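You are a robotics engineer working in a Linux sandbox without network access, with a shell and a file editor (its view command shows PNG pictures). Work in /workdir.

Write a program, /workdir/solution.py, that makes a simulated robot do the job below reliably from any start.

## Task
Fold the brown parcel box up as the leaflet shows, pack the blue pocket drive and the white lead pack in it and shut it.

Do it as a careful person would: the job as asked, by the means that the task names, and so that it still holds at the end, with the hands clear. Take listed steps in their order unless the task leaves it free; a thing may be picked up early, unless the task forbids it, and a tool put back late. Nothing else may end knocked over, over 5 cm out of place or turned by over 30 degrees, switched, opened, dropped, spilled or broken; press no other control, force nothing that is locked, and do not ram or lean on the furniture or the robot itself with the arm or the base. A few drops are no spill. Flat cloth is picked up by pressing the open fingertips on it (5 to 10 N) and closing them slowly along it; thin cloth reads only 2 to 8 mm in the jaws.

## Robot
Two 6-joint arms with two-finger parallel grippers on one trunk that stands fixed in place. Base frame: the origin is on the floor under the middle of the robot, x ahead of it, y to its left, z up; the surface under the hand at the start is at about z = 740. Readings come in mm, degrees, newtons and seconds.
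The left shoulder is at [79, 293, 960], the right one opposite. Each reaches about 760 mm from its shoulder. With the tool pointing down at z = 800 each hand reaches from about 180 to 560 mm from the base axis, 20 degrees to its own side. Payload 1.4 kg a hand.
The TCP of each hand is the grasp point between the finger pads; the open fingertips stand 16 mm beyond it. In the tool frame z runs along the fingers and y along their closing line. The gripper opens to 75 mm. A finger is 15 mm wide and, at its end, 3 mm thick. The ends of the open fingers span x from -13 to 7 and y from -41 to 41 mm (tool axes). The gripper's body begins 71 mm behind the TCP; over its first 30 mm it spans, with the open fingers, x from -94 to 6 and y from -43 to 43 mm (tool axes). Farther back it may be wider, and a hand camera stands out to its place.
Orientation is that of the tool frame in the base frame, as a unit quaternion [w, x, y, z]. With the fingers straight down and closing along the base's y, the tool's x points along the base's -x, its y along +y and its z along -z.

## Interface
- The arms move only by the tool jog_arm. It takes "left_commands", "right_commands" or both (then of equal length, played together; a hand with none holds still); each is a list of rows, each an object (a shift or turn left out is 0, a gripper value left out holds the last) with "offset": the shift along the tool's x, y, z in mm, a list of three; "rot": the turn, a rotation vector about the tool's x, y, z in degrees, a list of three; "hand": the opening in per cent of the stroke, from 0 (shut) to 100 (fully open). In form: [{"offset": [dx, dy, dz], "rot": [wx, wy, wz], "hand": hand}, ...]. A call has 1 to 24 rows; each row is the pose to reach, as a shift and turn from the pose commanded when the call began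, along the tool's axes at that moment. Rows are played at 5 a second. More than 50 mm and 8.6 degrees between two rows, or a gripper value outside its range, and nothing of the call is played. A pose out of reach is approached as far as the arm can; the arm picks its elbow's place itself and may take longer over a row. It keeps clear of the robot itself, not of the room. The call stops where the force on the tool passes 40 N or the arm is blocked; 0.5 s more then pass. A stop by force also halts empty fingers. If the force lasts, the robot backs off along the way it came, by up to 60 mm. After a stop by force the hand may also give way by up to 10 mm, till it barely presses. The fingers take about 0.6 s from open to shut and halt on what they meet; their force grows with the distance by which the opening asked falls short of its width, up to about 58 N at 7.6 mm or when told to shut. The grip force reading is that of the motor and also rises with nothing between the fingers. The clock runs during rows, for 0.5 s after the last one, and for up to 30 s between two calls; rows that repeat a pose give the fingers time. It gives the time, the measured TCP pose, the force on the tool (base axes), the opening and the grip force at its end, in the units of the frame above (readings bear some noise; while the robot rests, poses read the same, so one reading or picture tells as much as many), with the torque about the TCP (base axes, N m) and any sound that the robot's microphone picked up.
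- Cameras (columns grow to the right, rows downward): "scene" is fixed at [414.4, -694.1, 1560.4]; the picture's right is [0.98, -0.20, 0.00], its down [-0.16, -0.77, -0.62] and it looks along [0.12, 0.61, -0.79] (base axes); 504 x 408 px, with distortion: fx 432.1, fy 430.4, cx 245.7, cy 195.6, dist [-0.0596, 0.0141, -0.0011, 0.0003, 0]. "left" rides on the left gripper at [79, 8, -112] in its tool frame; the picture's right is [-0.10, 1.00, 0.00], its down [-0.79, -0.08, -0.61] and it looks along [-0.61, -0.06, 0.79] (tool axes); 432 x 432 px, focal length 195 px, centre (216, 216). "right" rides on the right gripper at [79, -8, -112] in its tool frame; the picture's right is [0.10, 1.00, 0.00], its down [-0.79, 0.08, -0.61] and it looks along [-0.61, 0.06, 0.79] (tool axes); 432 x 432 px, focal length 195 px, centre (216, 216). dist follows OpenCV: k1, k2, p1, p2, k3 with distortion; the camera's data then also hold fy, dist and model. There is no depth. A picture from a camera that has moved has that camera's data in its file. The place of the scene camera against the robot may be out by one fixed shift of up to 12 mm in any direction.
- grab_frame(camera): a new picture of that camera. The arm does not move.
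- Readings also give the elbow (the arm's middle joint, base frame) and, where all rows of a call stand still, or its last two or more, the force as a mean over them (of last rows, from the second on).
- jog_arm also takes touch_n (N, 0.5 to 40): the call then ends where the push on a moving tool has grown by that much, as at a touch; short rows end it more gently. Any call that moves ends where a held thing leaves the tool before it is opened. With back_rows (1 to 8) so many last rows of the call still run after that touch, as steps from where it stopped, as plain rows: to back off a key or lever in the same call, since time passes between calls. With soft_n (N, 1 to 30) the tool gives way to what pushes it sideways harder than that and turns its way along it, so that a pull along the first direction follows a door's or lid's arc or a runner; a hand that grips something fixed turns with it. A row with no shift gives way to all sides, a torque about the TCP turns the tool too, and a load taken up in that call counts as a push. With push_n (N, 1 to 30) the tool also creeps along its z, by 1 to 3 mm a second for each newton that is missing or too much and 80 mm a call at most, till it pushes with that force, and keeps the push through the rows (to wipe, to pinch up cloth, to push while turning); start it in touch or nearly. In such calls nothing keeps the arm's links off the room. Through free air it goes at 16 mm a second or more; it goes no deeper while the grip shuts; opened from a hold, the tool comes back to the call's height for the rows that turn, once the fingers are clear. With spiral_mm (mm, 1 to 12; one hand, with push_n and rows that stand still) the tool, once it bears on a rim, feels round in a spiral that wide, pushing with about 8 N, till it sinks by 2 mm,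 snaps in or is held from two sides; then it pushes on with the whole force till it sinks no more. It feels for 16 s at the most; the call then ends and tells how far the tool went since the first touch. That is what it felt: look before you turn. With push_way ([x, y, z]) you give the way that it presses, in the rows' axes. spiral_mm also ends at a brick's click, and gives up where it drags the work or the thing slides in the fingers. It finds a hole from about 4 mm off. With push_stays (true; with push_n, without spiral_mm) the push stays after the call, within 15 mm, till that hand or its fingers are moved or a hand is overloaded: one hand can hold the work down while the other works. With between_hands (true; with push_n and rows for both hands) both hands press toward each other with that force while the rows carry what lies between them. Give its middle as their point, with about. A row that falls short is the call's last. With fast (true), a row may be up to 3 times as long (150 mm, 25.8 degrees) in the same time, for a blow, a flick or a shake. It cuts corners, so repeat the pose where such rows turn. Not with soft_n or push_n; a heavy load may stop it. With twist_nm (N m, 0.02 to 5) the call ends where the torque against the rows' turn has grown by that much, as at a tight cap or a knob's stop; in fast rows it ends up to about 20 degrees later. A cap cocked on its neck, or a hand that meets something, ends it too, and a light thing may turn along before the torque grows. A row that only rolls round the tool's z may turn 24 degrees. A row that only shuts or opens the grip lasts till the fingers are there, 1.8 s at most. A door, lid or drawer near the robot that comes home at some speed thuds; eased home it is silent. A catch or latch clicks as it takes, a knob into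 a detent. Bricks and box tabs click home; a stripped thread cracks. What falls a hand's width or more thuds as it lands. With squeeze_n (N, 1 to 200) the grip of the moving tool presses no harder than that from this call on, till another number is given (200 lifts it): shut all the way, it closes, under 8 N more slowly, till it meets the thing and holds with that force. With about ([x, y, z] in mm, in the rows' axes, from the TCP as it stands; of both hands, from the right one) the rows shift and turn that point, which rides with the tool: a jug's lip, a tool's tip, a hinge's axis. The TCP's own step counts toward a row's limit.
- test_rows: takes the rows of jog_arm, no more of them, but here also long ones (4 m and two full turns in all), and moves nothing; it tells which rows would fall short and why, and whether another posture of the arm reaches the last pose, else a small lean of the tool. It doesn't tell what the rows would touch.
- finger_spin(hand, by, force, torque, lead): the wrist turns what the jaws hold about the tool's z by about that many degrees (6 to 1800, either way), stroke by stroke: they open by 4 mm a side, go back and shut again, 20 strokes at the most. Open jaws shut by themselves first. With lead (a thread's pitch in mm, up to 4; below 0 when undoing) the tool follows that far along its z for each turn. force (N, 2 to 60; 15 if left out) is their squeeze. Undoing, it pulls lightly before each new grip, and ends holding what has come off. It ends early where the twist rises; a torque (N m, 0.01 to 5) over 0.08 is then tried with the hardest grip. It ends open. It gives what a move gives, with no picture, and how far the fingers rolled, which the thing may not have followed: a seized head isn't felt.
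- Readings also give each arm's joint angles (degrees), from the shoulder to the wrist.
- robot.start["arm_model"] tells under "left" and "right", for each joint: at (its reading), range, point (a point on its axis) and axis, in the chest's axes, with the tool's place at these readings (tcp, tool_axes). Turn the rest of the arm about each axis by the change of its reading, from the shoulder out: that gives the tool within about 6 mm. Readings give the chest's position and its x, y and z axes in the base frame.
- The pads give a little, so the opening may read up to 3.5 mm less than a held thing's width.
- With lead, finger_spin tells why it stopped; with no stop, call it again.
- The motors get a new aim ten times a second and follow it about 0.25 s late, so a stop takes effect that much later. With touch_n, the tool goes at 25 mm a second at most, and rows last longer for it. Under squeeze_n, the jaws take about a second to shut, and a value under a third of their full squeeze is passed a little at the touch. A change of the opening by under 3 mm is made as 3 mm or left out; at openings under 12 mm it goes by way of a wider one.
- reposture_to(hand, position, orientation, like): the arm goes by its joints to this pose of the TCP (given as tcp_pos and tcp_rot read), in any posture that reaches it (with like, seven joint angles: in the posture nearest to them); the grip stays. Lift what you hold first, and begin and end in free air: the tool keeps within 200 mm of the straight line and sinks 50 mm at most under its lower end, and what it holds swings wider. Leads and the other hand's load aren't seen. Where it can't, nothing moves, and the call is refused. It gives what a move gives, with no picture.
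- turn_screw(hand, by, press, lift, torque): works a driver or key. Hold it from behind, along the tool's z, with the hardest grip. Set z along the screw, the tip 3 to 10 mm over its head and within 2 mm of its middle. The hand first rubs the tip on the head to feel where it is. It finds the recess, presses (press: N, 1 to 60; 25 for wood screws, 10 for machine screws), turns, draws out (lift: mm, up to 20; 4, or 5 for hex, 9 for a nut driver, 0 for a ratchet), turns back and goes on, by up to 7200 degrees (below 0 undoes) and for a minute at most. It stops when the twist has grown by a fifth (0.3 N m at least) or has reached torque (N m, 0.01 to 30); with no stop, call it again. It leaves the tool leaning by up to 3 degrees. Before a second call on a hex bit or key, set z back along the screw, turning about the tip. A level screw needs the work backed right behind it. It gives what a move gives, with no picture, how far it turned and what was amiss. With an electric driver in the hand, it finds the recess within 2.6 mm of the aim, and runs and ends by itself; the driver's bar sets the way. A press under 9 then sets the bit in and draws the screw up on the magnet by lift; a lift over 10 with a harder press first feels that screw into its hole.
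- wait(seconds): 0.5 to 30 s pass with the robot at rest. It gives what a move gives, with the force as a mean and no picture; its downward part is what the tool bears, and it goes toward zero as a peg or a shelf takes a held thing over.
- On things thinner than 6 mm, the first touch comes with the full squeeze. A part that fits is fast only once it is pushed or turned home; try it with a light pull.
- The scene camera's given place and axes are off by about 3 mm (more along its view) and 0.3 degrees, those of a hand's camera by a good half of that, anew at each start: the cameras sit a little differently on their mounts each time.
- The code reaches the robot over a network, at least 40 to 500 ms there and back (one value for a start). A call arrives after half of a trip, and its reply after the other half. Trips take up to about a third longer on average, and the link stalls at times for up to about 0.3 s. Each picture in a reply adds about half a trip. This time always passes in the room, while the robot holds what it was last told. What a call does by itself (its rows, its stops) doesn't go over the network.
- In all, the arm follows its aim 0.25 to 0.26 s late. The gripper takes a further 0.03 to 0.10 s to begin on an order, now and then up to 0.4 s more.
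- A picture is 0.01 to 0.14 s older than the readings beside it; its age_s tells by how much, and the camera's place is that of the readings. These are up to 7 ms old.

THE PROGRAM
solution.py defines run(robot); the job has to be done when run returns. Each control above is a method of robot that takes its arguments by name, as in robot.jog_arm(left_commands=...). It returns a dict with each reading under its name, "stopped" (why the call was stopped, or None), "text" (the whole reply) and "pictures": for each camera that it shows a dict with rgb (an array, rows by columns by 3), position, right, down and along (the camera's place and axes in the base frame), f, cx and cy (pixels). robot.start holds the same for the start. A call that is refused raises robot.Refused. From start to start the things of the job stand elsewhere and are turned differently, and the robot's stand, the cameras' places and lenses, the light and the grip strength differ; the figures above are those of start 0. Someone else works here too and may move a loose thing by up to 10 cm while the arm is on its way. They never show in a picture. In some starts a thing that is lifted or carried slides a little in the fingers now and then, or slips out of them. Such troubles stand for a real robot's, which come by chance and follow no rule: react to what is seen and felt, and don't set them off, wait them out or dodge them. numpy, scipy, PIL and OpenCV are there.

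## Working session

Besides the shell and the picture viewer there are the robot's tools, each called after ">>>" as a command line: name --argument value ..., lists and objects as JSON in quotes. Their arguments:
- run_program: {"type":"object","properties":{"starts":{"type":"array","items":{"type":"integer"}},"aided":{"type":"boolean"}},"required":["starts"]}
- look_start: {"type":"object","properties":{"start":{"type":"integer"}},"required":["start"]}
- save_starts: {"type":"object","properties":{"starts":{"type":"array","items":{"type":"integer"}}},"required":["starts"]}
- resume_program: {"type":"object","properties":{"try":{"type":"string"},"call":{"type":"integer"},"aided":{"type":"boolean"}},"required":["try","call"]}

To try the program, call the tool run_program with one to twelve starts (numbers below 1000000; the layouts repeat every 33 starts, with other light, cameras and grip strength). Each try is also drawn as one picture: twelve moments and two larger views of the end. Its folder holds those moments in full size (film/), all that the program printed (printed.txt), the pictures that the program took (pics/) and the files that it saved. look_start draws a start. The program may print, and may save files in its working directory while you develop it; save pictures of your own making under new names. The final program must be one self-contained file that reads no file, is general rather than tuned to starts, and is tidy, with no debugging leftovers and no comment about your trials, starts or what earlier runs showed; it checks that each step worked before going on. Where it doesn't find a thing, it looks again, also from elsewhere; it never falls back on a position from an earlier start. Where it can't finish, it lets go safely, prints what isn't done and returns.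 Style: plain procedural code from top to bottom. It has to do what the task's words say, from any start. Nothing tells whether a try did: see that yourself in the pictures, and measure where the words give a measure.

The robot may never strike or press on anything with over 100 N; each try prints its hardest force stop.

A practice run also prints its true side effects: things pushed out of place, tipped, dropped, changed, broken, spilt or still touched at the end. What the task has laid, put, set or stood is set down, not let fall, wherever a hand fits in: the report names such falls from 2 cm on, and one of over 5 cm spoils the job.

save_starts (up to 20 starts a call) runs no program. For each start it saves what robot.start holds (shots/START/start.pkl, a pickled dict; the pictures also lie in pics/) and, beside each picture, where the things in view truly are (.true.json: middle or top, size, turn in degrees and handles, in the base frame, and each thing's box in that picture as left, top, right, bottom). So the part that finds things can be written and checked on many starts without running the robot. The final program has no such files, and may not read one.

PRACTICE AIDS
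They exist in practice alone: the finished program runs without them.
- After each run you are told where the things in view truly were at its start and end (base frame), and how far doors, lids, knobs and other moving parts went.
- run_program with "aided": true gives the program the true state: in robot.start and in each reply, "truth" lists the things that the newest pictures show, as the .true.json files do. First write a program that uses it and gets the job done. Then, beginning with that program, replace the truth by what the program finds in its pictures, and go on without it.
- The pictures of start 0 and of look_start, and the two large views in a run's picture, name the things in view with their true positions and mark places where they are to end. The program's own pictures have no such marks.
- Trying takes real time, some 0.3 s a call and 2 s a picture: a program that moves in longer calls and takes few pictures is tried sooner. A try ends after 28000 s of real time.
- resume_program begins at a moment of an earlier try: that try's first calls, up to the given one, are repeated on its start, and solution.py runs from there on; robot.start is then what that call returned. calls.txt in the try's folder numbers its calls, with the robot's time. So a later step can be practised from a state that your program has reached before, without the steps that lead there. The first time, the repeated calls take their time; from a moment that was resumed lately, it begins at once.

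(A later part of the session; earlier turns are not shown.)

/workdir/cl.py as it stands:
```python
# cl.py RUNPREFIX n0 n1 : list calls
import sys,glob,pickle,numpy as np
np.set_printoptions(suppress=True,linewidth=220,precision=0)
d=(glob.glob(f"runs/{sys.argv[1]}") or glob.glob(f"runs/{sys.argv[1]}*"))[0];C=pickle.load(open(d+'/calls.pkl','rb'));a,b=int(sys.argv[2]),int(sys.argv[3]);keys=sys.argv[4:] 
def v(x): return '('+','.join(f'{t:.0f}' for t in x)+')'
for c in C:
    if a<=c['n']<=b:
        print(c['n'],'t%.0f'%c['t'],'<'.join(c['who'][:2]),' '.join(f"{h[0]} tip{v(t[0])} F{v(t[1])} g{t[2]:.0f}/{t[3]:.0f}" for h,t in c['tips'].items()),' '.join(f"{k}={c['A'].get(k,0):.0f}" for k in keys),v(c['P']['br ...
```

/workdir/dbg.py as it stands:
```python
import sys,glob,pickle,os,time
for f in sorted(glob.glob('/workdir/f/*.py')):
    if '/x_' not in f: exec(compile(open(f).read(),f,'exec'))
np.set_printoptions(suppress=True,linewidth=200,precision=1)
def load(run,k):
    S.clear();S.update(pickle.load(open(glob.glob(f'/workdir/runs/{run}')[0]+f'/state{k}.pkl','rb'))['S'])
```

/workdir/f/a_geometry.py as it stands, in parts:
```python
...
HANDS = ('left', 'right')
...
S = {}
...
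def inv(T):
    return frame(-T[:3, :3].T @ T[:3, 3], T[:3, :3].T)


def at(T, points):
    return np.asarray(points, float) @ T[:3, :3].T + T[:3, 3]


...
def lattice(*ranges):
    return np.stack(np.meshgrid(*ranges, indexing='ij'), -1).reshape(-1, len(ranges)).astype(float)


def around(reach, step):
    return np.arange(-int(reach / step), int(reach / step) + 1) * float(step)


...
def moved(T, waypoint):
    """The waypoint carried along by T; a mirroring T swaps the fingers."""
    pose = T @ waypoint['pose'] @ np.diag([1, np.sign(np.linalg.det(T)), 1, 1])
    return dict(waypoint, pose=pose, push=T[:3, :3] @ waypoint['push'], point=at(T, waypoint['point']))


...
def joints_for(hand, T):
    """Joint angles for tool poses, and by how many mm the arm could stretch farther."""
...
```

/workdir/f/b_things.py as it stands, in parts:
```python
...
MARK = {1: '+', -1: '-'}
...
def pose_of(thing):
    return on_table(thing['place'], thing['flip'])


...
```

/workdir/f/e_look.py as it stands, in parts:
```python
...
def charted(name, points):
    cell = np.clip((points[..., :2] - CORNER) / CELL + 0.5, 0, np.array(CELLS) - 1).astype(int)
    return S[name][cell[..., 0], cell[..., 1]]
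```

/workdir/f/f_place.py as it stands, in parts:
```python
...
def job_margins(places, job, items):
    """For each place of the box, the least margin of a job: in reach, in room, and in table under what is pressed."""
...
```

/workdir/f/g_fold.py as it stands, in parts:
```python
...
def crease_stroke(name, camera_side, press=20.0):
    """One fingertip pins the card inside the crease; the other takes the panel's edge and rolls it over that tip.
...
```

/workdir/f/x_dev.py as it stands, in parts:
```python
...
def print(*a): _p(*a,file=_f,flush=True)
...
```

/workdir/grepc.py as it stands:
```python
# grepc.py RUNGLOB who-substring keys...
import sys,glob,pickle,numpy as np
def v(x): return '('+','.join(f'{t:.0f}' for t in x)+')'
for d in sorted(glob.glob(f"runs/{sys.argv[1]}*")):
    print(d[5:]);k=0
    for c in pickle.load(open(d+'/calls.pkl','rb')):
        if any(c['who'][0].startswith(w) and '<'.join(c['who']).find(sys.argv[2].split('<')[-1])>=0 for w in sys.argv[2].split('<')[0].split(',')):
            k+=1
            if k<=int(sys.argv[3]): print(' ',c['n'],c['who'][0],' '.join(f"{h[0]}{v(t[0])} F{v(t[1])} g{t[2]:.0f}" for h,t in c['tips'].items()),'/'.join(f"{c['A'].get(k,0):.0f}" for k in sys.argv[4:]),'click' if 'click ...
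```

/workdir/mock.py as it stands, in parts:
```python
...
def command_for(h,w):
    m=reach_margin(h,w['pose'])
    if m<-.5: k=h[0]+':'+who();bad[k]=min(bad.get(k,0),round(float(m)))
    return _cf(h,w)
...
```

```bash
cd /workdir; python3 grepc.py '074_*' 'lock<fold_front' 5 front top inner side+ side- 'front ear+' 'front ear-' | head -150
```

```text
074_start33
  310 lock:1404 l(6,-74,63) F(4,-3,6) g38 94/29/13/81/80/120/116  
  311 lock:1404 l(8,-86,38) F(1,-9,21) g38 68/95/12/90/90/93/93  
  312 lock:1405 l(8,-69,39) F(-3,1,7) g34 86/43/78/87/92/95/104  STOP
  330 lock:1404 l(8,-68,57) F(1,-1,1) g40 90/35/58/82/81/94/94  
  331 lock:1405 l(6,-68,8) F(-5,3,-1) g26 88/62/96/87/87/90/90  
074_start37
074_start38
  261 lock:1404 l(7,-75,66) F(4,-3,5) g38 94/28/12/81/81/119/118  
  262 lock:1404 l(9,-84,39) F(-1,-7,18) g38 71/93/15/90/90/94/94  
  263 lock:1405 l(7,-69,7) F(4,-3,-4) g27 89/53/104/87/87/90/90  
  264 lock:1406 l(6,-79,7) F(-4,3,-0) g8 90/61/119/88/88/90/90  
  265 lock:1407 l(6,-126,115) F(-3,1,1) g75 51/33/67/82/82/88/88  
074_start39
  293 lock:1404 l(6,-74,67) F(1,-3,6) g38 93/27/13/82/82/116/114  
  294 lock:1404 l(7,-82,38) F(1,-5,18) g38 71/91/18/90/90/89/89  
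  295 lock:1405 l(5,-74,27) F(-1,1,1) g18 88/69/91/88/88/90/90  
  296 lock:1405 l(6,-69,7) F(-3,3,-2) g26 88/72/87/88/88/89/89  
  297 lock:1406 l(6,-79,7) F(2,-1,0) g9 90/74/106/88/88/90/90  
074_start40
  300 lock:1404 l(6,-74,66) F(-2,-2,5) g38 93/27/12/82/81/118/115  
  301 lock:1404 l(8,-83,38) F(1,-6,19) g38 70/94/14/90/90/90/91  
  302 lock:1405 l(8,-69,10) F(3,-3,-3) g26 89/58/100/87/87/90/90  
  303 lock:1406 l(8,-77,9) F(2,-2,-0) g8 90/64/115/88/88/90/90  
  304 lock:1407 l(8,-127,114) F(0,1,-1) g75 51/37/64/82/82/88/88  
074_start41
  303 lock:1404 r(8,-76,66) F(1,-2,7) g38 94/25/12/80/81/118/123  
  304 lock:1404 r(8,-84,39) F(-0,-8,22) g38 70/93/15/90/90/101/99  
  305 lock:1405 r(11,-70,39) F(4,-1,2) g34 85/32/90/90/85/100/89  STOP
  323 lock:1404 r(8,-70,54) F(2,-0,1) g40 89/26/62/80/81/98/93  
  324 lock:1405 r(6,-69,8) F(-2,1,-5) g28 89/49/105/86/86/90/90  
074_start42
  258 lock:1404 l(7,-74,66) F(4,-4,4) g38 93/28/12/81/81/116/118  
  259 lock:1404 l(8,-82,39) F(-2,-4,20) g38 72/93/14/90/90/90/92  
  260 lock:1405 l(7,-74,28) F(0,1,1) g16 89/70/94/88/88/90/90  
  261 lock:1405 l(6,-69,9) F(-3,2,-2) g26 88/72/87/88/88/90/90  
  262 lock:1406 l(6,-79,9) F(9,-5,0) g9 90/69/111/88/88/90/90  
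074_start43
  351 lock:1404 l(5,-73,66) F(5,-5,5) g38 93/29/13/82/81/118/114  
  352 lock:1404 l(7,-84,38) F(-2,-4,20) g38 72/93/14/90/90/90/91  
  353 lock:1405 l(7,-69,10) F(2,-2,-2) g26 88/71/88/88/88/90/90  
  354 lock:1406 l(7,-78,10) F(3,-3,0) g9 90/75/105/89/89/90/90  
  355 lock:1407 l(7,-126,114) F(0,1,-2) g75 90/75/104/88/88/90/90  
074_start44
  277 lock:1404 l(5,-73,67) F(2,-4,5) g38 93/27/13/82/81/115/113  
  278 lock:1404 l(7,-83,38) F(-2,-4,21) g38 71/93/15/90/90/93/90  
  279 lock:1405 l(7,-69,8) F(-9,8,-5) g27 88/67/91/88/88/89/89  
  280 lock:1406 l(6,-77,8) F(-3,3,-0) g9 90/73/108/88/88/90/90  
  281 lock:1407 l(8,-124,114) F(-2,1,-1) g75 90/72/106/88/88/90/90  
074_start45
  281 lock:1404 l(5,-70,63) F(4,-5,6) g38 93/36/13/82/81/118/112  
  282 lock:1404 l(6,-83,38) F(-0,-6,18) g38 69/92/17/90/90/90/90  
  283 lock:1405 l(6,-73,26) F(1,-0,1) g20 89/58/100/87/87/90/90  
  284 lock:1405 l(6,-69,9) F(2,-4,-1) g26 88/60/98/87/87/90/90  
  285 lock:1406 l(5,-79,7) F(3,-4,0) g9 90/69/111/88/88/90/90  
074_start53
  303 lock:1404 l(8,-76,65) F(4,-3,6) g38 95/27/12/80/79/124/122  
  304 lock:1404 l(8,-82,40) F(-0,-8,21) g38 75/94/13/90/90/101/103  
  305 lock:1405 l(11,-68,39) F(-2,1,-2) g34 88/38/85/84/91/90/102  STOP
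  322 lock:1404 l(9,-70,53) F(2,-0,2) g40 88/37/53/81/81/92/93  
  323 lock:1405 l(7,-69,9) F(-1,-0,-3) g26 88/66/93/87/87/89/89  
074_start55
```

```bash
cd /workdir; python3 grepc.py '073_*' 'lock<fold_front' 5 front top inner side+ side- 'front ear+' 'front ear-' | head -60; python3 so2.py 074 | cut -c1-1100
```

```text
073_start33
  394 lock:1395 l(5,-72,64) F(2,-3,6) g38 93/32/13/81/81/113/115  
  395 lock:1395 l(7,-81,38) F(1,-7,18) g38 71/92/16/90/90/90/90  
  396 lock:1396 l(6,-70,7) F(2,-2,-3) g26 88/77/82/88/88/90/90  
  397 lock:1397 l(6,-78,9) F(2,-1,0) g9 90/74/106/88/88/90/90  
  398 lock:1398 l(5,-126,113) F(-3,3,-3) g75 90/74/105/88/88/90/90  
073_start34
  354 lock:1395 l(6,-72,67) F(1,-2,5) g38 93/25/13/82/81/109/108  
  355 lock:1395 l(7,-76,37) F(3,-3,13) g38 75/92/16/90/90/89/89  
  356 lock:1396 l(6,-72,30) F(1,1,1) g25 86/64/79/89/89/89/89  
  357 lock:1396 l(5,-69,7) F(0,1,-2) g26 88/73/86/88/88/90/90  
  358 lock:1397 l(6,-79,9) F(-4,3,-2) g9 90/69/111/88/88/90/90  
073_start35
  313 lock:1395 l(6,-74,66) F(6,-4,6) g38 93/28/12/81/81/119/117  
  314 lock:1395 l(7,-81,39) F(0,-6,18) g38 74/93/14/90/90/92/93  
  315 lock:1396 l(6,-69,9) F(2,-3,-2) g26 88/80/79/88/88/90/90  
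  316 lock:1397 l(5,-78,8) F(-4,3,0) g9 90/80/101/89/89/90/90  
  317 lock:1398 l(8,-127,115) F(-6,1,-2) g75 90/79/100/89/89/90/90  
073_start41
  404 lock:1395 r(7,-74,67) F(-4,-1,4) g38 94/25/13/80/80/117/114  
  405 lock:1395 r(6,-73,37) F(1,2,8) g38 85/90/12/91/91/105/105  
  406 lock:1396 r(7,-69,10) F(5,-2,-1) g28 88/76/80/88/88/89/89  
  407 lock:1397 r(7,-78,9) F(-1,1,-4) g9 90/81/100/89/89/90/90 click 
  408 lock:1398 r(9,-124,113) F(1,-1,-1) g75 90/80/99/89/89/90/90  
073_start49
  406 lock:1395 l(7,-74,66) F(2,-3,6) g38 93/27/13/82/81/114/111  
  407 lock:1395 l(8,-80,38) F(-1,-5,14) g38 75/94/13/90/90/89/90  
  408 lock:1396 l(6,-68,10) F(-0,-0,-2) g27 88/83/75/89/89/90/90  
  409 lock:1397 l(5,-77,6) F(-5,3,-2) g9 90/81/99/89/89/90/90 click 
  410 lock:1398 l(7,-125,114) F(-4,-0,-2) g75 90/80/98/89/89/90/90  
073_start53
  352 lock:1395 l(7,-75,65) F(0,-3,5) g38 94/28/12/81/79/126/120  
  353 lock:1395 l(7,-72,39) F(1,0,10) g38 88/88/12/91/92/111/113  
  354 lock:1396 l(12,-74,41) F(-4,-3,20) g38 88/85/17/92/92/109/111  STOP
  370 lock:1395 l(7,-60,61) F(-1,-4,21) g37 92/64/3/83/82/106/105  
  371 lock:1395 l(12,-92,40) F(-1,-14,31) g38 44/110/5/91/90/90/92  
073_start55
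073_start58
  343 lock:1395 l(7,-73,62) F(-5,-0,4) g38 93/34/12/81/81/119/115  
  344 lock:1395 l(8,-78,38) F(3,-5,15) g38 77/94/12/90/90/95/96  
  345 lock:1396 l(8,-68,10) F(7,-4,-2) g27 88/68/90/88/88/89/89  
  346 lock:1397 l(7,-77,9) F(-5,3,-0) g9 90/80/100/89/89/90/90 click 
  347 lock:1398 l(8,-125,114) F(-4,1,-0) g75 90/80/100/89/89/90/90  
## 074_start33
|1@55,t112  |2@55,t112  |3@181,t399  |4@262,t542 !281 hold row 9 (right): 40N !312 lock row 13 (left): 40N !342 front_press click, click']  |5@348,t711  |6@467,t978  |7@483,t1010  |8@529,t1112 
spoil True
547 t1160 LOOK FAILED [393 -31 180] err [ 0.5  0.  -0.3] L=91(45)
END t 1214.1 B87 be+:90 be-:90 fl89 F89 fe+:90 fe-:90 I95 L90 s+:89 s-:89 T84 w+:91 w-:90 {'brown': array([392., -32., 180.,   1.,   0.]), 'blue ': array([357., -31.,  90.,  11.,   0.]), 'white': array([433., -35.,  90.,  13.,   0
## 074_start37
|1@51,t115  |2@51,t115  |3@170,t386  |4@240,t508 
FAILED Lifting the front did not work be+:92 be-:93 fe+:92 fe-:92 s+:82 s-:82
## 074_start38
|1@50,t124  |2@60,t153  |3@155,t388  |4@236,t548 
FAILED Locking the front wall did not work be+:92 be-:93 F52 fe+:88 fe-:88 I69 s+:82 s-:82 T33
## 074_start39
|1@52,t113  |2@61,t139  |3@187,t415  |4@269,t562 !308 front_press click, click']  |5@314,t648  |6@394,t819  |7@410,t853 
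Packing the pocket drive: stopped in row 14 (left hand): the held thing left the tool; the commanded pose is now the measured one.
  |8@448,t931 
spoil True
476 t998 LOOK FAILED [398 -81 175] err [-0.3  2.2 -0.4] L=91(47)
END t 1051.0 B87 be+:89 be-:89 fl88 F89 fe+:90 fe-:90 I91 L91 s+:90 s-:89 T88 w+:89 w-:89 {'brown': array([395., -83., 175.,   1.,   0.]), 'blue ': array([359., -80., -95.,  11.,   0.]), 'white': array([430., -91.,  85.,  13.,   0
## 074_start40
|1@50,t104  |2@50,t104  |3@195,t427  |4@276,t566 
FAILED Locking the front wall did not work be+:92 be-:92 F51 fe+:88 fe-:88 I64 s+:82 s-:82 T37
## 074_start41
Calibrating the arms: the blank was moved.
  |1@95,t209  |2@95,t209  |3@206,t463  |4@278,t590 !305 lock row 13 (right): the force on the tool passed its limi 
Locking the front wall: stopped in row 13 (right hand): the force on the tool passed its limit at 53 N (the readings are from after the stop); the commanded pose is now the measured one.
FAILED Locking the front wall did not work be+:90 be-:92 F52 fe+:88 fe-:88 I72 s+:81 s-:82 T26
## 074_start42
|1@50,t113  |2@50,t113  |3@154,t366  |4@234,t519 !286 front_press click, click']  |5@292,t645  |6@375,t830  |7@391,t865  |8@417,t928 
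spoil False
END t 983.5 B87 be+:89 be-:89 fl88 F89 fe+:90 fe-:90 I91 L92 s+:89 s-:89 T88 w+:90 w-:90 {'brown': array([388., -88., 172.,   1.,   0.]), 'blue ': array([352., -85.,  82.,  11.,   0.]), 'white': array([424., -97., -98.,  13.,   0.
## 074_start43
|1@50,t120  |2@50,t120 !78 act row 16 (right): 40N !79 back_off row 13 (right): the force on the tool passed its limi !103 act row 21 (right): 40N !104 back_off row 17 (right): 40N  |3@203,t480  |4@287,t645 !364 front_press click, click']  |5@370,t822  |6@459,t1024  |7@475,t1060 
Packing the lead pack: the lead pack is not rightly in the fingers.
  |8@513,t1148 
spoil True
541 t1220 LOOK FAILED [387 -95 174] err [-1.4  2.3  0.2] L=91(48)
END t 1276.1 B88 be+:90 be-:89 fl88 F89 fe+:90 fe-:90 I91 L91 s+:90 s-:89 T88 w+:89 w-:89 {'brown': array([ 383., -103.,  174.,    1.,    0.]), 'blue ': array([350., -98., -97.,  11.,   0.]), 'white': array([ 417., -110.,   83.,
## 074_start44
|1@53,t113  |2@53,t113  |3@157,t350  |4@238,t495 !290 front_press click, click']  |5@296,t609 !302 act row 16 (right): 40N  |6@386,t804  |7@402,t836  |8@438,t913 
spoil False
END t 988.2 B89 be+:90 be-:90 fl89 F89 fe+:90 fe-:90 I91 L91 s+:89 s-:89 T88 w+:90 w-:90 {'brown': array([ 392., -108.,  174.,    1.,    0.]), 'blue ': array([ 358., -105.,   84.,   11.,    0.]), 'white': array([ 425., -110.,   84
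## 074_start45
|1@51,t111  |2@60,t136 !108 act row 12 (right): 40N  |3@184,t444  |4@257,t579 
FAILED Locking the front wall did not work be+:98 be-:92 F52 fe+:88 fe-:88 I64 s+:83 s-:81 T38
## 074_start53
|1@50,t122  |2@68,t168 !121 act row 11 (left): 40N  |3@195,t463  |4@268,t595 !305 lock row 13 (left): the force on the tool passed its limit 
Locking the front wall: stopped in row 13 (left hand): the force on the tool passed its limit at 44 N (the readings are from after the stop); the commanded pose is now the measured one.
 !348 front_press click, click']  |5@355,t799  |6@445,t1004  |7@470,t1054  |8@495,t1108 
spoil False
END t 1164.4 B87 be+:89 be-:89 fl88 F89 fe+:90 fe-:90 I91 L91 s+:90 s-:89 T88 w+:89 w-:89 {'brown': array([ 370.,    2., -173.,    1.,    0.]), 'blue ': array([336.,  -1., -83.,  11.,   0.]), 'white': array([405.,   5.,  97.,  13.
## 074_start55
|1@49,t104  |2@49,t104 !69 act row 16 (right): 40N !140 act row 16 (left): the force on the tool passed its limit 
Folding the side+: stopped in row 16 (left hand): the force on the tool passed its limit at 56 N (the readings are from after the stop); the commanded pose is now the measured one.
 !141 back_off row 4 (left): the force on the tool passed its limit  !142 back_off left out of reach, approached as far as the arm can: row 1 (row  !143 rise left out of reach, approached as far as the arm can: row 1 (row  
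Folding the side+: a pose was out of reach.
 !144 back_off left out of reach, approached as far as the arm can: row 1 (row  !145 rise left out of reach, approached as far as the arm can: row 1 (row  
Folding the side+: a pose was out of reach.
 !146 back_off left out of reach, approached as far as the arm can: row 1 (row  !147 rise left out of reach, approached as far as the arm can: row 1 (row  
Folding the side+: a pose was out of reach.
 !148 back_off left out of reach, approached as far as the arm can: row 1 (row  !149 rise left out of reach, approached as far as the arm can: row 1 (row  
Folding the side+: a pose was out of reach.
 !150 back_off left out of reach, approached as far as the arm can: row 1 (row  !151 rise left out of reach, approached as far as the arm can: row 1 (row  
Folding the side+: a pose was out of reach.
 !152 back_off left out of reach, approached as far as the arm can: row 1 (row  !153 rise left out of reach, approached as far as the arm can: row 1 (row  
Folding the side+: a pose was out of reach.
 !154 back_off left out of reach, approached as far as the arm can: row 1 (row  !155 rise left out of reach, approached as far as the arm can: row 1 (row  
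Folding the side+: a pose was out of reach.
 !156 back_off left out of reach, approached as far as the arm can: row 1 (row  !157 rise left out of reach, approached as far as the arm can: row 1 (row  
Folding the side+: a pose was out of reach.
 !158 back_off left out of reach, approached as far as the arm can: row 1 (row  !159 rise left out of reach, approached as far as the arm can: row 1 (row  
Folding the side+: a pose was out of reach.
 !160 back_off left out of reach, approached as far as the arm can: row 1 (row  !161 rise left out of reach, approached as far as the arm can: row 1 (row  
Folding the side+: a pose was out of reach.
 !162 back_off left out of reach, approached as far as the arm can: row 1 (row  !163 rise left out of reach, approached as far as the arm can: row 1 (row  
Folding the side+: a pose was out of reach.
 !164 back_off left out of reach, approached as far as the arm can: row 1 (row  !165 rise left out of reach, approached as far as the arm can: row 1 (row  
Folding the side+: a pose was out of reach.
 !166 back_off left out of reach, approached as far as the arm can: row 1 (row  !167 rise left out of reach, approached as far as the arm can: row 1 (row  
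Folding the side+: a pose was out of reach.
 !168 back_off left out of reach, approached as far as the arm can: row 1 (row  
FAILED Folding the side+ did not work s+:34 s-:79
```

```bash
cd /workdir; python3 cl.py 074_start55 118 143 side+ | cut -c1-260; echo; python3 cl.py 074_start37 244 290 front top inner | grep -v 'travel\|rise' | cut -c1-200
```

```text
119 t266 travel:632<view_from:720 r tip(-0,70,109) F(-5,1,-1) g75/0 side+=0 (383,-85,-171,1,0)
121 t273 travel:632<park:668 r tip(126,281,189) F(0,-0,0) g75/0 side+=0 (383,-85,-171,1,0)
122 t277 travel:632<carry_box:1030 l tip(-87,-0,92) F(4,-6,-1) g38/0 side+=0 (383,-85,-171,1,0)
123 t278 carry_box:1031<ready_for:1053 l tip(-86,-3,23) F(-2,2,1) g38/0 side+=0 (383,-85,-171,1,0)
124 t279 carry_box:1032<ready_for:1053 l tip(-83,-2,24) F(-5,6,1) g2/57 side+=0 (382,-85,-171,2,0)
125 t282 carry_box:1033<ready_for:1053 l tip(-130,-104,24) F(-2,2,-1) g2/57 side+=0 (412,18,-168,2,0)
126 t284 carry_box:1035<ready_for:1053 l tip(-86,-1,83) F(-4,3,-0) g38/0 side+=0 (411,18,-168,2,0)
127 t285 rise:656<view_from:719 l tip(-84,-4,104) F(3,-2,-2) g38/0 side+=0 (411,18,-168,2,0)
128 t286 anchor:610<travel:623  side+=0 (411,18,-168,2,0)
129 t288 travel:632<view_from:720 l tip(1,-91,108) F(-3,2,-0) g75/0 side+=0 (411,18,-168,2,0)
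131 t290 travel:632<go_to:637 l tip(108,-1,55) F(-0,-0,1) g70/0 side+=0 (411,18,-168,2,0)
132 t293 act:1162<fold_alone:1169 l tip(108,-1,-2) F(2,-2,16) g70/0 side+=0 (411,18,-168,1,0)
133 t296 act:1164<fold_alone:1169 l tip(92,1,12) F(4,-4,18) g45/0 side+=18 (414,18,-169,1,0)
134 t299 act:1165<fold_alone:1169 l tip(112,0,95) F(-2,6,-0) g75/0 side+=18 (414,18,-169,1,0)
135 t300 rise:656<view_from:719 l tip(112,-0,110) F(1,-1,-1) g75/0 side+=18 (414,18,-169,1,0)
136 t302 travel:632<view_from:720 l tip(1,-69,109) F(-1,0,-0) g75/0 side+=18 (414,18,-169,1,0)
138 t304 travel:632<go_to:637 l tip(99,-0,71) F(0,-3,0) g75/0 side+=18 (414,18,-169,1,0)
139 t306 act:1162<fold_alone:1169 l tip(103,-0,-2) F(-0,-0,15) g75/0 side+=18 (414,18,-169,1,0)
140 t310 act:1164<fold_alone:1169 l tip(26,72,27) F(11,-13,32) g50/0 side+=79 (461,-15,-162,1,0) stopped in row 16 (left hand): the force on the tool passed its limit at 56 N (the readings are from after the stop); the commanded pose is now the measured one
141 t312 back_off:680<fold_alone:1169 l tip(37,67,-9) F(-0,0,-4) g43/0 side+=34 (488,-28,-161,1,0) stopped in row 4 (left hand): the force on the tool passed its limit at 42 N (the readings are from after the stop); the commanded pose is now the measured one
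142 t314 back_off:680<fold_alone:1169 l tip(36,65,-9) F(6,-6,-4) g49/0 side+=34 (488,-28,-161,1,0) left hand out of reach, approached as far as the arm can: row 1 (row 1: joint 3, 4 at its end (1 is at the shoulder); short by 19.0 mm and 7.0 degrees)
143 t314 rise:656<view_from:719 l tip(33,69,5) F(1,1,2) g49/0 side+=34 (488,-28,-161,1,0) left hand out of reach, approached as far as the arm can: row 1 (row 1: joint 3, 4 at its end (1 is at the shoulder); short by 17.0 mm and 0.0 degrees)

246 t515 hold:1184<pin_base:1374 r tip(3,43,4) F(-0,0,23) g0/35 front=0 top=-0 inner=-0 (378,-98,172,1,0)
248 t520 lift:1384<fold_front:1413 l tip(7,-167,9) F(5,-1,2) g50/0 front=0 top=-0 inner=-0 (378,-98,172,1,0)
249 t524 lift:1385<fold_front:1413 l tip(6,-156,4) F(-5,-3,4) g50/2 front=0 top=-0 inner=-0 (378,-98,172,1,0)
250 t527 lift:1386<fold_front:1413 l tip(6,-125,110) F(-2,1,-1) g50/0 front=0 top=-0 inner=-0 (378,-98,172,1,0)
251 t529 let_go:1188<lift:1388 r tip(1,40,96) F(1,-1,-1) g0/35 front=0 top=-0 inner=-0 (378,-98,172,1,0)
259 t542 hold:1184<pin_base:1374 r tip(3,42,5) F(-1,0,19) g0/16 front=0 top=-0 inner=-0 (378,-98,172,1,0)
261 t547 lift:1384<fold_front:1413 l tip(6,-167,10) F(0,-0,1) g50/0 front=0 top=-0 inner=-0 (378,-98,172,1,0)
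262 t550 lift:1385<fold_front:1413 l tip(7,-155,4) F(0,-4,7) g50/2 front=0 top=-0 inner=-0 (378,-98,172,1,0)
263 t554 lift:1386<fold_front:1413 l tip(7,-124,107) F(-1,0,-2) g50/0 front=0 top=-0 inner=-0 (378,-98,172,1,0)
264 t556 let_go:1188<lift:1388 r tip(2,40,96) F(0,-1,-1) g0/15 front=0 top=-0 inner=-0 (378,-98,172,1,0)
272 t568 hold:1184<pin_base:1374 r tip(3,42,4) F(1,2,23) g0/8 front=0 top=-0 inner=-0 (378,-98,172,1,0)
274 t573 lift:1384<fold_front:1413 l tip(8,-167,8) F(-0,-0,1) g50/0 front=0 top=-0 inner=-0 (378,-98,172,1,0)
275 t576 lift:1385<fold_front:1413 l tip(8,-156,4) F(3,-6,7) g50/2 front=0 top=-0 inner=-0 (378,-98,172,1,0)
276 t580 lift:1386<fold_front:1413 l tip(7,-122,106) F(-4,1,-0) g50/0 front=0 top=-0 inner=-0 (378,-98,172,1,0)
277 t582 let_go:1188<lift:1388 r tip(2,40,96) F(-5,-0,-0) g0/8 front=0 top=-0 inner=-0 (378,-98,172,1,0)
285 t594 hold:1184<pin_base:1374 r tip(3,43,5) F(-0,0,21) g0/13 front=0 top=-0 inner=-0 (378,-98,172,1,0)
287 t599 lift:1384<fold_front:1413 l tip(7,-166,9) F(0,0,1) g50/0 front=0 top=-0 inner=-0 (378,-98,172,1,0)
288 t602 lift:1385<fold_front:1413 l tip(7,-155,4) F(2,-7,6) g50/2 front=0 top=-0 inner=-0 (378,-98,172,1,0)
289 t606 lift:1386<fold_front:1413 l tip(5,-124,105) F(-3,2,-0) g50/0 front=0 top=-0 inner=-0 (378,-98,172,1,0)
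290 t608 let_go:1188<lift:1388 r tip(2,39,96) F(1,-0,-2) g0/12 front=0 top=-0 inner=-0 (378,-98,172,1,0)
```

```bash
cd /workdir; python3 cl.py 074_start43 75 80 side- side+| cut -c1-220; python3 cl.py 074_start43 100 105 side- side+| cut -c1-220; python3 cl.py 074_start44 299 303 flap | cut -c1-220;  python3 cl.py 074_start45 105 109 side- side+ | cut -c1-220; python3 cl.py 074_start53 118 122 side- side+ | cut -c1-220; python3 cl.py 074_start33 279 283 front | cut -c1-220; python3 cl.py 074_start55 66 70 side- | cut -c1-220; cat t8.py
```

```text
76 t176 travel:632<go_to:637 r tip(-92,-2,85) F(3,-0,1) g75/0 side-=32 side+=0 (334,-223,-152,1,0)
77 t179 act:1162<fold_alone:1169 r tip(-94,-3,-1) F(1,-0,15) g74/0 side-=32 side+=0 (334,-223,-152,1,0)
78 t182 act:1164<fold_alone:1169 r tip(-83,-3,22) F(1,0,2) g33/4 side-=72 side+=0 (322,-232,-150,1,0) stopped in row 16 (right hand): the force on the tool passed its limit at 40 N (the readings are from after the stop);
79 t186 back_off:680<fold_alone:1169 r tip(-83,-3,-1) F(-0,-3,17) g53/0 side-=50 side+=0 (319,-235,-150,1,0) stopped in row 13 (right hand): the force on the tool passed its limit at 42 N (the readings are from after the
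80 t189 back_off:680<fold_alone:1169 r tip(-88,0,77) F(-0,-0,-1) g75/0 side-=50 side+=0 (319,-235,-150,1,0)
100 t232 travel:632<go_to:637 r tip(-63,-0,104) F(-2,0,-1) g75/0 side-=78 side+=0 (311,-246,-147,1,0)
101 t235 act:1162<fold_alone:1169 r tip(-64,-2,-1) F(-1,-0,9) g75/0 side-=78 side+=0 (311,-246,-147,1,0)
102 t240 act:1164<fold_alone:1169 r tip(-40,-2,13) F(-1,-2,12) g44/0 side-=128 side+=0 (311,-246,-147,1,0)
103 t244 act:1165<fold_alone:1169 r tip(-49,1,21) F(1,-1,2) g51/0 side-=95 side+=0 (295,-264,-143,1,0) stopped in row 21 (right hand): the force on the tool passed its limit at 40 N (the readings are from after the stop)
104 t249 back_off:680<fold_alone:1169 r tip(-43,-1,12) F(0,-1,3) g38/0 side-=101 side+=0 (289,-269,-142,1,0) stopped in row 17 (right hand): the force on the tool passed its limit at 40 N (the readings are from after the
105 t253 back_off:680<fold_alone:1169 r tip(-58,-1,-5) F(4,-4,28) g74/0 side-=81 side+=0 (285,-271,-142,1,0)
300 t618 travel:632<go_to:637 r tip(-0,301,57) F(2,-2,1) g60/0 flap=0 (389,-123,180,2,0)
301 t621 act:1162<fold_alone:1169 r tip(-1,302,-1) F(-2,-1,15) g60/0 flap=0 (389,-123,180,2,0)
302 t624 act:1164<fold_alone:1169 r tip(1,295,16) F(-5,-1,-3) g36/0 flap=19 (390,-119,180,2,0) stopped in row 16 (right hand): the force on the tool passed its limit at 40 N (the readings are from after the stop); the co
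303 t628 back_off:680<fold_alone:1169 r tip(0,291,2) F(-1,-7,26) g60/0 flap=0 (390,-119,180,2,1)
106 t251 travel:632<go_to:637 r tip(-62,-2,105) F(9,4,-0) g75/0 side-=76 side+=0 (385,-119,-178,1,0)
107 t254 act:1162<fold_alone:1169 r tip(-66,-2,-1) F(2,-1,11) g74/0 side-=76 side+=0 (385,-119,-178,1,0)
108 t257 act:1164<fold_alone:1169 r tip(-58,-3,23) F(-0,-0,3) g64/0 side-=93 side+=0 (381,-119,-177,1,0) stopped in row 12 (right hand): the force on the tool passed its limit at 40 N (the readings are from after the sto
109 t260 back_off:680<fold_alone:1169 r tip(-66,-3,-3) F(0,-1,20) g74/0 side-=76 side+=0 (381,-119,-177,1,0)
119 t280 travel:632<go_to:637 l tip(-62,-0,104) F(2,-3,-1) g75/0 side-=77 side+=0 (309,61,-168,1,0)
120 t282 act:1162<fold_alone:1169 l tip(-64,-1,-0) F(4,-1,13) g75/0 side-=77 side+=0 (309,61,-168,1,0)
121 t285 act:1164<fold_alone:1169 l tip(-56,-0,23) F(-0,-1,3) g68/1 side-=94 side+=0 (307,60,-168,1,0) stopped in row 11 (left hand): the force on the tool passed its limit at 40 N (the readings are from after the stop);
122 t288 back_off:680<fold_alone:1169 l tip(-65,-1,-1) F(3,-1,19) g75/0 side-=77 side+=0 (307,60,-168,1,0)
280 t574 travel:632<go_to:637 r tip(2,40,97) F(-2,-0,-1) g43/0 front=0 (396,-85,179,1,0)
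281 t576 hold:1184<pin_base:1374 r tip(-1,41,5) F(1,1,2) g0/0 front=0 (394,-85,179,1,0) stopped in row 9 (right hand): the force on the tool passed its limit at 40 N (the readings are from after the stop); the commanded 
282 t578 back_off:680<fold_front:1413 r tip(2,40,94) F(-4,0,-2) g0/0 front=0 (394,-85,179,1,0)
283 t579 travel:632<view_from:720 l tip(-0,-159,110) F(-0,0,-0) g75/0 front=0 (394,-85,179,1,0)
67 t139 travel:632<go_to:637 r tip(-100,-0,73) F(-2,-0,1) g75/0 side-=16 (402,-131,-156,1,0)
68 t141 act:1162<fold_alone:1169 r tip(-102,-3,-3) F(6,0,17) g75/0 side-=16 (402,-131,-156,1,0)
69 t146 act:1164<fold_alone:1169 r tip(-88,-3,17) F(0,1,3) g41/2 side-=58 (391,-139,-155,2,0) stopped in row 16 (right hand): the force on the tool passed its limit at 40 N (the readings are from after the stop); the com
70 t146 back_off:680<fold_alone:1169 r tip(-87,-3,16) F(-1,1,2) g41/2 side-=58 (390,-139,-155,1,0) stopped in row 1 (right hand): the held thing left the tool; the commanded pose is now the measured one
exec(open('dbg.py').read())
load('073_start55',2)
S['box']['place']=np.array([413,28,198.]);S['box']['angles'].update({'side-':83,'side+':28})
for hand in HANDS:
  for side in MARK:
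    job={hand:sum(crease_stroke('side+',side),[])}
    print(hand,side,job_margins(S['box']['place'][None],job,S['items']))
down,pinned,out=crease_stroke('side+',-1)
B=pose_of(S['box'])
for w in pinned:
    w=moved(B,w);c=command_for('left',w)
    print(joints_for('left',w['pose'])[0],joints_for('left',c)[0],joints_for('left',c)[1].round(),at(inv(B),c[:3,3]),round(w['jaws']))
```

```bash
cd /workdir; ls runs/074_start55 | head -30; sed -n '139,143p' runs/074_start55/calls.txt | cut -c1-400; cat dbg.py; cat > t8.py <<'E'
exec(open('dbg.py').read())
load('074_start55',2)
S['box']['place']=np.array([414,18,191.])+np.array([0,0,0]);S['box']['angles'].update({'side-':79,'side+':18})
print(S['fit']['left'][:11], S['home'])
for hand in HANDS:
  for side in MARK:
    job={hand:sum(crease_stroke('side+',side),[])}
    print(hand,side,job_margins(S['box']['place'][None],job,S['items']))
down,pinned,out=crease_stroke('side+',-1)
B=pose_of(S['box'])
for w in down+pinned:
    w=moved(B,w);c=command_for('left',w)
    print(joints_for('left',w['pose'])[0],joints_for('left',c)[0],joints_for('left',c)[1].round(),at(inv(B),c[:3,3]),round(w['jaws']))
E
python3 t8.py
```

```text
calls.pkl
calls.txt
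film
film.png
looks.pkl
out.txt
pics
printed.txt
shots.pkl
solution.py
state0.pkl
state1.pkl
state2.pkl
139 306.5 s jog_arm
140 310.2 s jog_arm
141 312.2 s jog_arm
142 313.5 s jog_arm
143 314.3 s jog_arm
import sys,glob,pickle,os,time
for f in sorted(glob.glob('/workdir/f/*.py')):
    if '/x_' not in f: exec(compile(open(f).read(),f,'exec'))
np.set_printoptions(suppress=True,linewidth=200,precision=1)
def load(run,k):
    S.clear();S.update(pickle.load(open(glob.glob(f'/workdir/runs/{run}')[0]+f'/state{k}.pkl','rb'))['S'])
[ 0.4  1.4  0.3  3.5  0.5  0.8 12.5  0.6 -4.5 -0.  -2. ] [436. -48. 180.]
left 1 [-33.2]
left -1 [-0.2]
right 1 [-24.3]
right -1 [-22.8]
[-53.3  40.5  85.   53.2  -2.7  25.7] [-55.   38.2  86.4  49.5  -1.7  23.5] 98.0 [109.   14.7  94.8] 75
[-53.3  44.4  88.1  46.2  -2.7  25.7] [-55.1  42.1  89.7  42.4  -1.7  23.4] 107.0 [109.8  15.7  54.6] 75
[-53.3  45.9  88.8  44.   -2.7  25.7] [-55.2  43.6  90.5  40.2  -1.7  23.3] 109.0 [110.1  16.   41.4] 75
[-53.3  47.4  89.4  41.9  -2.7  25.7] [-55.2  45.2  91.1  38.   -1.7  23.3] 111.0 [110.4  16.3  28.4] 75
[-53.3  48.   89.6  41.1  -2.7  25.7] [-55.3  45.8  91.2  37.2  -1.7  23.3] 111.0 [110.5  16.4  23.3] 75
[-53.3  47.9  89.5  41.3  -2.7  25.7] [-55.3  46.2  91.6  36.6   0.4  23.3] 112.0 [116.7  17.5  18.2] 75
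[-53.3  47.9  89.5  41.3  -2.7  25.7] [-55.3  46.8  92.   35.8   2.5  23.2] 114.0 [122.9  18.6  12.3] 75
[-53.3  47.9  89.5  41.3  -2.7  25.7] [-55.3  46.8  92.   35.8   2.5  23.2] 114.0 [122.9  18.6  12.3] 75
[-53.3  47.9  89.5  41.3  -2.7  25.7] [-55.3  46.8  92.   35.8   2.5  23.2] 114.0 [122.9  18.6  12.3] 75
[-53.2  48.   89.3  41.4  -2.7  25.9] [-55.1  47.2  92.   35.4   3.1  23.4] 113.0 [123.1  19.3   9.6] 53
[-53.2  48.   89.3  41.4  -2.7  25.9] [-55.1  47.2  92.   35.4   3.1  23.4] 113.0 [123.1  19.3   9.6] 53
[-53.2  48.   89.3  41.4  -2.7  25.9] [-55.1  47.2  92.   35.4   3.1  23.4] 113.0 [123.1  19.3   9.6] 53
[-53.2  48.   89.3  41.4  -2.7  25.9] [-55.1  47.2  92.   35.4   3.1  23.4] 113.0 [123.1  19.3   9.6] 53
[-51.1  49.7  85.2  46.1   1.9  27.9] [-53.   48.8  88.2  39.1   6.4  25.9] 103.0 [114.9  20.6  12.3] 51
[-49.2  51.9  80.7  51.1   6.3  30. ] [-51.   50.8  84.   43.    9.6  28.4] 92.0 [106.6  22.2  13.9] 50
[-47.3  54.6  75.5  56.5  10.5  32.3] [-49.   53.4  79.1  47.1  12.6  31.1] 79.0 [97.6 23.7 14.4] 49
[-45.5  57.9  69.5  62.4  14.5  34.7] [-47.2  56.6  73.6  51.6  15.4  34. ] 67.0 [88.2 25.2 13.5] 48
[-43.8  62.   62.6  69.   18.3  37.4] [-45.4  60.4  67.2  56.5  18.1  37.1] 53.0 [78.8 26.5 11.4] 46
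[-42.2  66.9  54.2  76.4  21.9  40.2] [-43.7  64.9  59.7  62.1  20.6  40.4] 39.0 [69.7 27.6  7.9] 45
[-40.7  73.3  43.3  85.3  25.2  43.3] [-42.2  70.5  50.6  68.7  23.1  43.8] 24.0 [61.  28.4  3.1] 43
[-39.3  84.   23.9  98.6  28.3  46.5] [-40.8  77.9  38.   77.2  25.4  47.5] 9.0 [53.3 28.7 -2.8] 41
[-39.3  84.   23.9  98.6  28.3  46.5] [-40.8  77.9  38.   77.2  25.4  47.5] 9.0 [53.3 28.7 -2.8] 41
```

```bash
cd /workdir; cat > t9.py <<'E'
exec(open('dbg.py').read())
import sys
for run in sys.argv[1:]:
    load(run,2)
    print(run,'home',S['home'],'place',S['box']['place'],[i['place'] for i in S['items']],'edge',[next(x for x in range(150,500,5) if charted('footing',np.array([x,y,0.]))>0) for y in (-200,0,150)])
    for ang in (0,18,45,78):
      S['box']['angles'].update({'side-':79,'side+':ang})
      places=lattice(range(300, 530, 8), range(-340, 150, 12), 90 + 90 * S['box']['flip'] + around(60, 10))
      for hand in HANDS:
        best=[]
        for side in MARK:
            job={hand:sum(crease_stroke('side+',side),[])}
            m=job_margins(places,job,S['items'])
            best.append(m)
        m=np.max(best,0)
        print(ang,hand,' '.join(f"{y:.0f}:{m[places[:,2]==y].max():.0f}@{places[places[:,2]==y][m[places[:,2]==y].argmax()][:2].astype(int).tolist()}".replace(' ','') for y in np.unique(places[:,2]) if m[places[:,2]==y].max()>-3))
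E
python3 t9.py 074_start55 073_start49 073_start58
```

```text
074_start55 home [436. -48. 180.] place [ 476.3 -114.2  210.2] [array([636.,  84., 155.]), array([652., 236.,  75.])] edge [330, 320, 320]
0 left 120:2@[428,128] 130:4@[428,92] 140:5@[428,80] 150:7@[420,140] 160:11@[428,140] 170:11@[428,128] 180:11@[428,140] 190:11@[428,116] 200:12@[428,80] 210:11@[420,44] 220:11@[412,20] 230:9@[404,20] 240:5@[380,8]
0 right 120:13@[468,-280] 130:13@[460,-196] 140:10@[444,-232] 150:8@[436,-208] 160:10@[428,-304] 170:9@[428,-256] 180:7@[428,-340] 190:9@[428,-340] 200:9@[428,-280] 210:9@[428,-340] 220:13@[428,-340] 230:13@[420,-340] 240:9@[396,-304]
18 left 120:2@[428,128] 130:4@[428,92] 140:5@[420,92] 150:7@[420,140] 160:10@[420,140] 170:11@[420,128] 180:10@[420,140] 190:11@[420,128] 200:13@[420,80] 210:12@[420,56] 220:13@[412,32] 230:11@[396,20] 240:5@[380,8]
18 right 120:13@[468,-256] 130:11@[460,-184] 140:9@[444,-184] 150:8@[428,-244] 160:8@[420,-304] 170:9@[420,-232] 180:6@[420,-340] 190:8@[420,-340] 200:9@[420,-280] 210:9@[420,-340] 220:13@[420,-340] 230:13@[412,-328] 240:9@[396,-340]
45 left 120:2@[428,128] 130:3@[428,104] 140:2@[412,92] 150:6@[420,140] 160:8@[412,140] 170:10@[404,128] 180:10@[404,140] 190:11@[412,140] 200:13@[412,116] 210:13@[404,56] 220:13@[404,44] 230:11@[396,20] 240:5@[380,8]
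45 right 120:10@[460,-268] 130:9@[452,-184] 140:7@[436,-172] 150:5@[428,-340] 160:7@[420,-292] 170:7@[404,-292] 180:6@[404,-340] 190:7@[404,-340] 200:9@[404,-292] 210:9@[404,-340] 220:11@[404,-328] 230:14@[412,-340] 240:9@[396,-340]
78 left 120:-0@[420,128] 130:2@[420,116] 140:2@[412,116] 150:3@[412,140] 160:5@[404,140] 170:7@[404,140] 180:5@[404,140] 190:7@[404,140] 200:9@[412,128] 210:11@[412,80] 220:11@[404,44] 230:11@[396,20] 240:6@[380,-4]
78 right 120:9@[460,-220] 130:8@[444,-184] 140:5@[428,-172] 150:4@[420,-328] 160:5@[412,-268] 170:4@[404,-232] 180:2@[396,-340] 190:4@[404,-340] 200:6@[404,-316] 210:5@[404,-256] 220:8@[404,-328] 230:12@[412,-340] 240:9@[396,-340]
073_start49 home [468.   0. 180.] place [ 522.2 -114.5  170.9] [array([545., 285., 180.]), array([684., 168., 170.])] edge [385, 385, 385]
0 left 200:1@[460,116] 210:3@[460,92] 220:6@[460,92] 230:5@[452,116] 240:3@[436,80]
0 right 120:7@[508,-256] 130:7@[500,-232] 140:5@[484,-292] 150:5@[476,-256] 160:7@[476,-304] 170:6@[476,-232] 180:3@[476,-256] 190:5@[476,-316] 200:7@[476,-304] 210:6@[476,-232] 220:9@[468,-340] 230:14@[476,-340] 240:17@[476,-340]
18 left 190:-3@[452,128] 200:2@[452,128] 210:3@[452,92] 220:7@[460,116] 230:6@[444,80] 240:3@[436,80]
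18 right 120:5@[500,-316] 130:5@[492,-280] 140:5@[484,-208] 150:3@[476,-232] 160:6@[468,-304] 170:5@[468,-232] 180:3@[460,-328] 190:5@[468,-316] 200:7@[468,-304] 210:7@[468,-244] 220:9@[460,-340] 230:14@[468,-340] 240:16@[476,-340]
45 left 180:-3@[436,92] 190:-1@[436,140] 200:1@[436,128] 210:5@[444,128] 220:7@[452,116] 230:6@[444,104] 240:3@[436,80]
45 right 120:4@[500,-232] 130:2@[484,-268] 140:2@[476,-208] 150:1@[468,-340] 160:4@[460,-304] 170:5@[452,-244] 180:2@[452,-256] 190:4@[452,-316] 200:6@[452,-316] 210:6@[452,-244] 220:9@[452,-340] 230:12@[460,-340] 240:14@[468,-340]
78 left 210:-1@[444,140] 220:4@[452,140] 230:6@[444,80] 240:3@[436,80]
78 right 120:2@[492,-256] 130:-0@[476,-268] 140:-1@[468,-208] 150:-0@[460,-340] 160:1@[452,-304] 170:-0@[452,-220] 180:-1@[444,-256] 190:-1@[452,-340] 200:3@[452,-328] 210:3@[452,-280] 220:4@[452,-340] 230:9@[452,-340] 240:12@[460,-340]
073_start58 home [444. -24. 180.] place [ 514.6 -197.6  179.7] [array([500., 255., 180.]), array([395., 315.,   0.])] edge [335, 335, 335]
0 left 120:-3@[436,32] 130:-2@[428,32] 150:-2@[412,20] 160:1@[412,20] 170:-1@[436,20] 180:-2@[412,20] 190:0@[412,8] 200:4@[420,20] 210:7@[428,32] 220:10@[428,32] 230:11@[420,44] 240:8@[404,44]
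0 right 120:13@[484,-268] 130:13@[468,-232] 140:11@[460,-184] 150:10@[444,-208] 160:10@[436,-328] 170:9@[444,-232] 180:8@[436,-340] 190:9@[436,-340] 200:10@[436,-268] 210:11@[436,-340] 220:14@[436,-340] 230:18@[444,-340] 240:22@[444,-340]
18 left 150:-3@[412,32] 160:1@[404,20] 170:-1@[420,20] 180:-2@[404,20] 190:2@[412,32] 200:4@[420,32] 210:8@[420,32] 220:11@[420,32] 230:11@[420,44] 240:8@[404,32]
18 right 120:13@[476,-280] 130:12@[468,-196] 140:10@[452,-208] 150:8@[436,-304] 160:10@[436,-304] 170:9@[428,-304] 180:8@[428,-340] 190:9@[428,-340] 200:10@[428,-280] 210:11@[428,-340] 220:14@[428,-340] 230:17@[436,-340] 240:22@[444,-340]
45 left 160:-2@[396,32] 170:-2@[404,20] 180:-3@[396,44] 190:1@[404,44] 200:5@[412,44] 210:7@[412,32] 220:10@[412,32] 230:11@[420,44] 240:8@[404,32]
45 right 120:10@[468,-280] 130:10@[460,-208] 140:8@[444,-232] 150:6@[436,-340] 160:8@[428,-292] 170:8@[420,-220] 180:7@[412,-340] 190:8@[420,-340] 200:9@[412,-280] 210:10@[412,-340] 220:13@[420,-340] 230:16@[428,-340] 240:20@[436,-340]
78 left 190:-1@[404,68] 200:2@[404,44] 210:6@[412,44] 220:8@[412,32] 230:11@[420,44] 240:8@[404,32]
78 right 120:10@[468,-220] 130:8@[452,-220] 140:5@[436,-244] 150:5@[428,-328] 160:6@[420,-268] 170:5@[412,-292] 180:3@[412,-340] 190:5@[412,-340] 200:6@[412,-304] 210:6@[412,-340] 220:9@[412,-340] 230:14@[420,-340] 240:17@[428,-340]
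```

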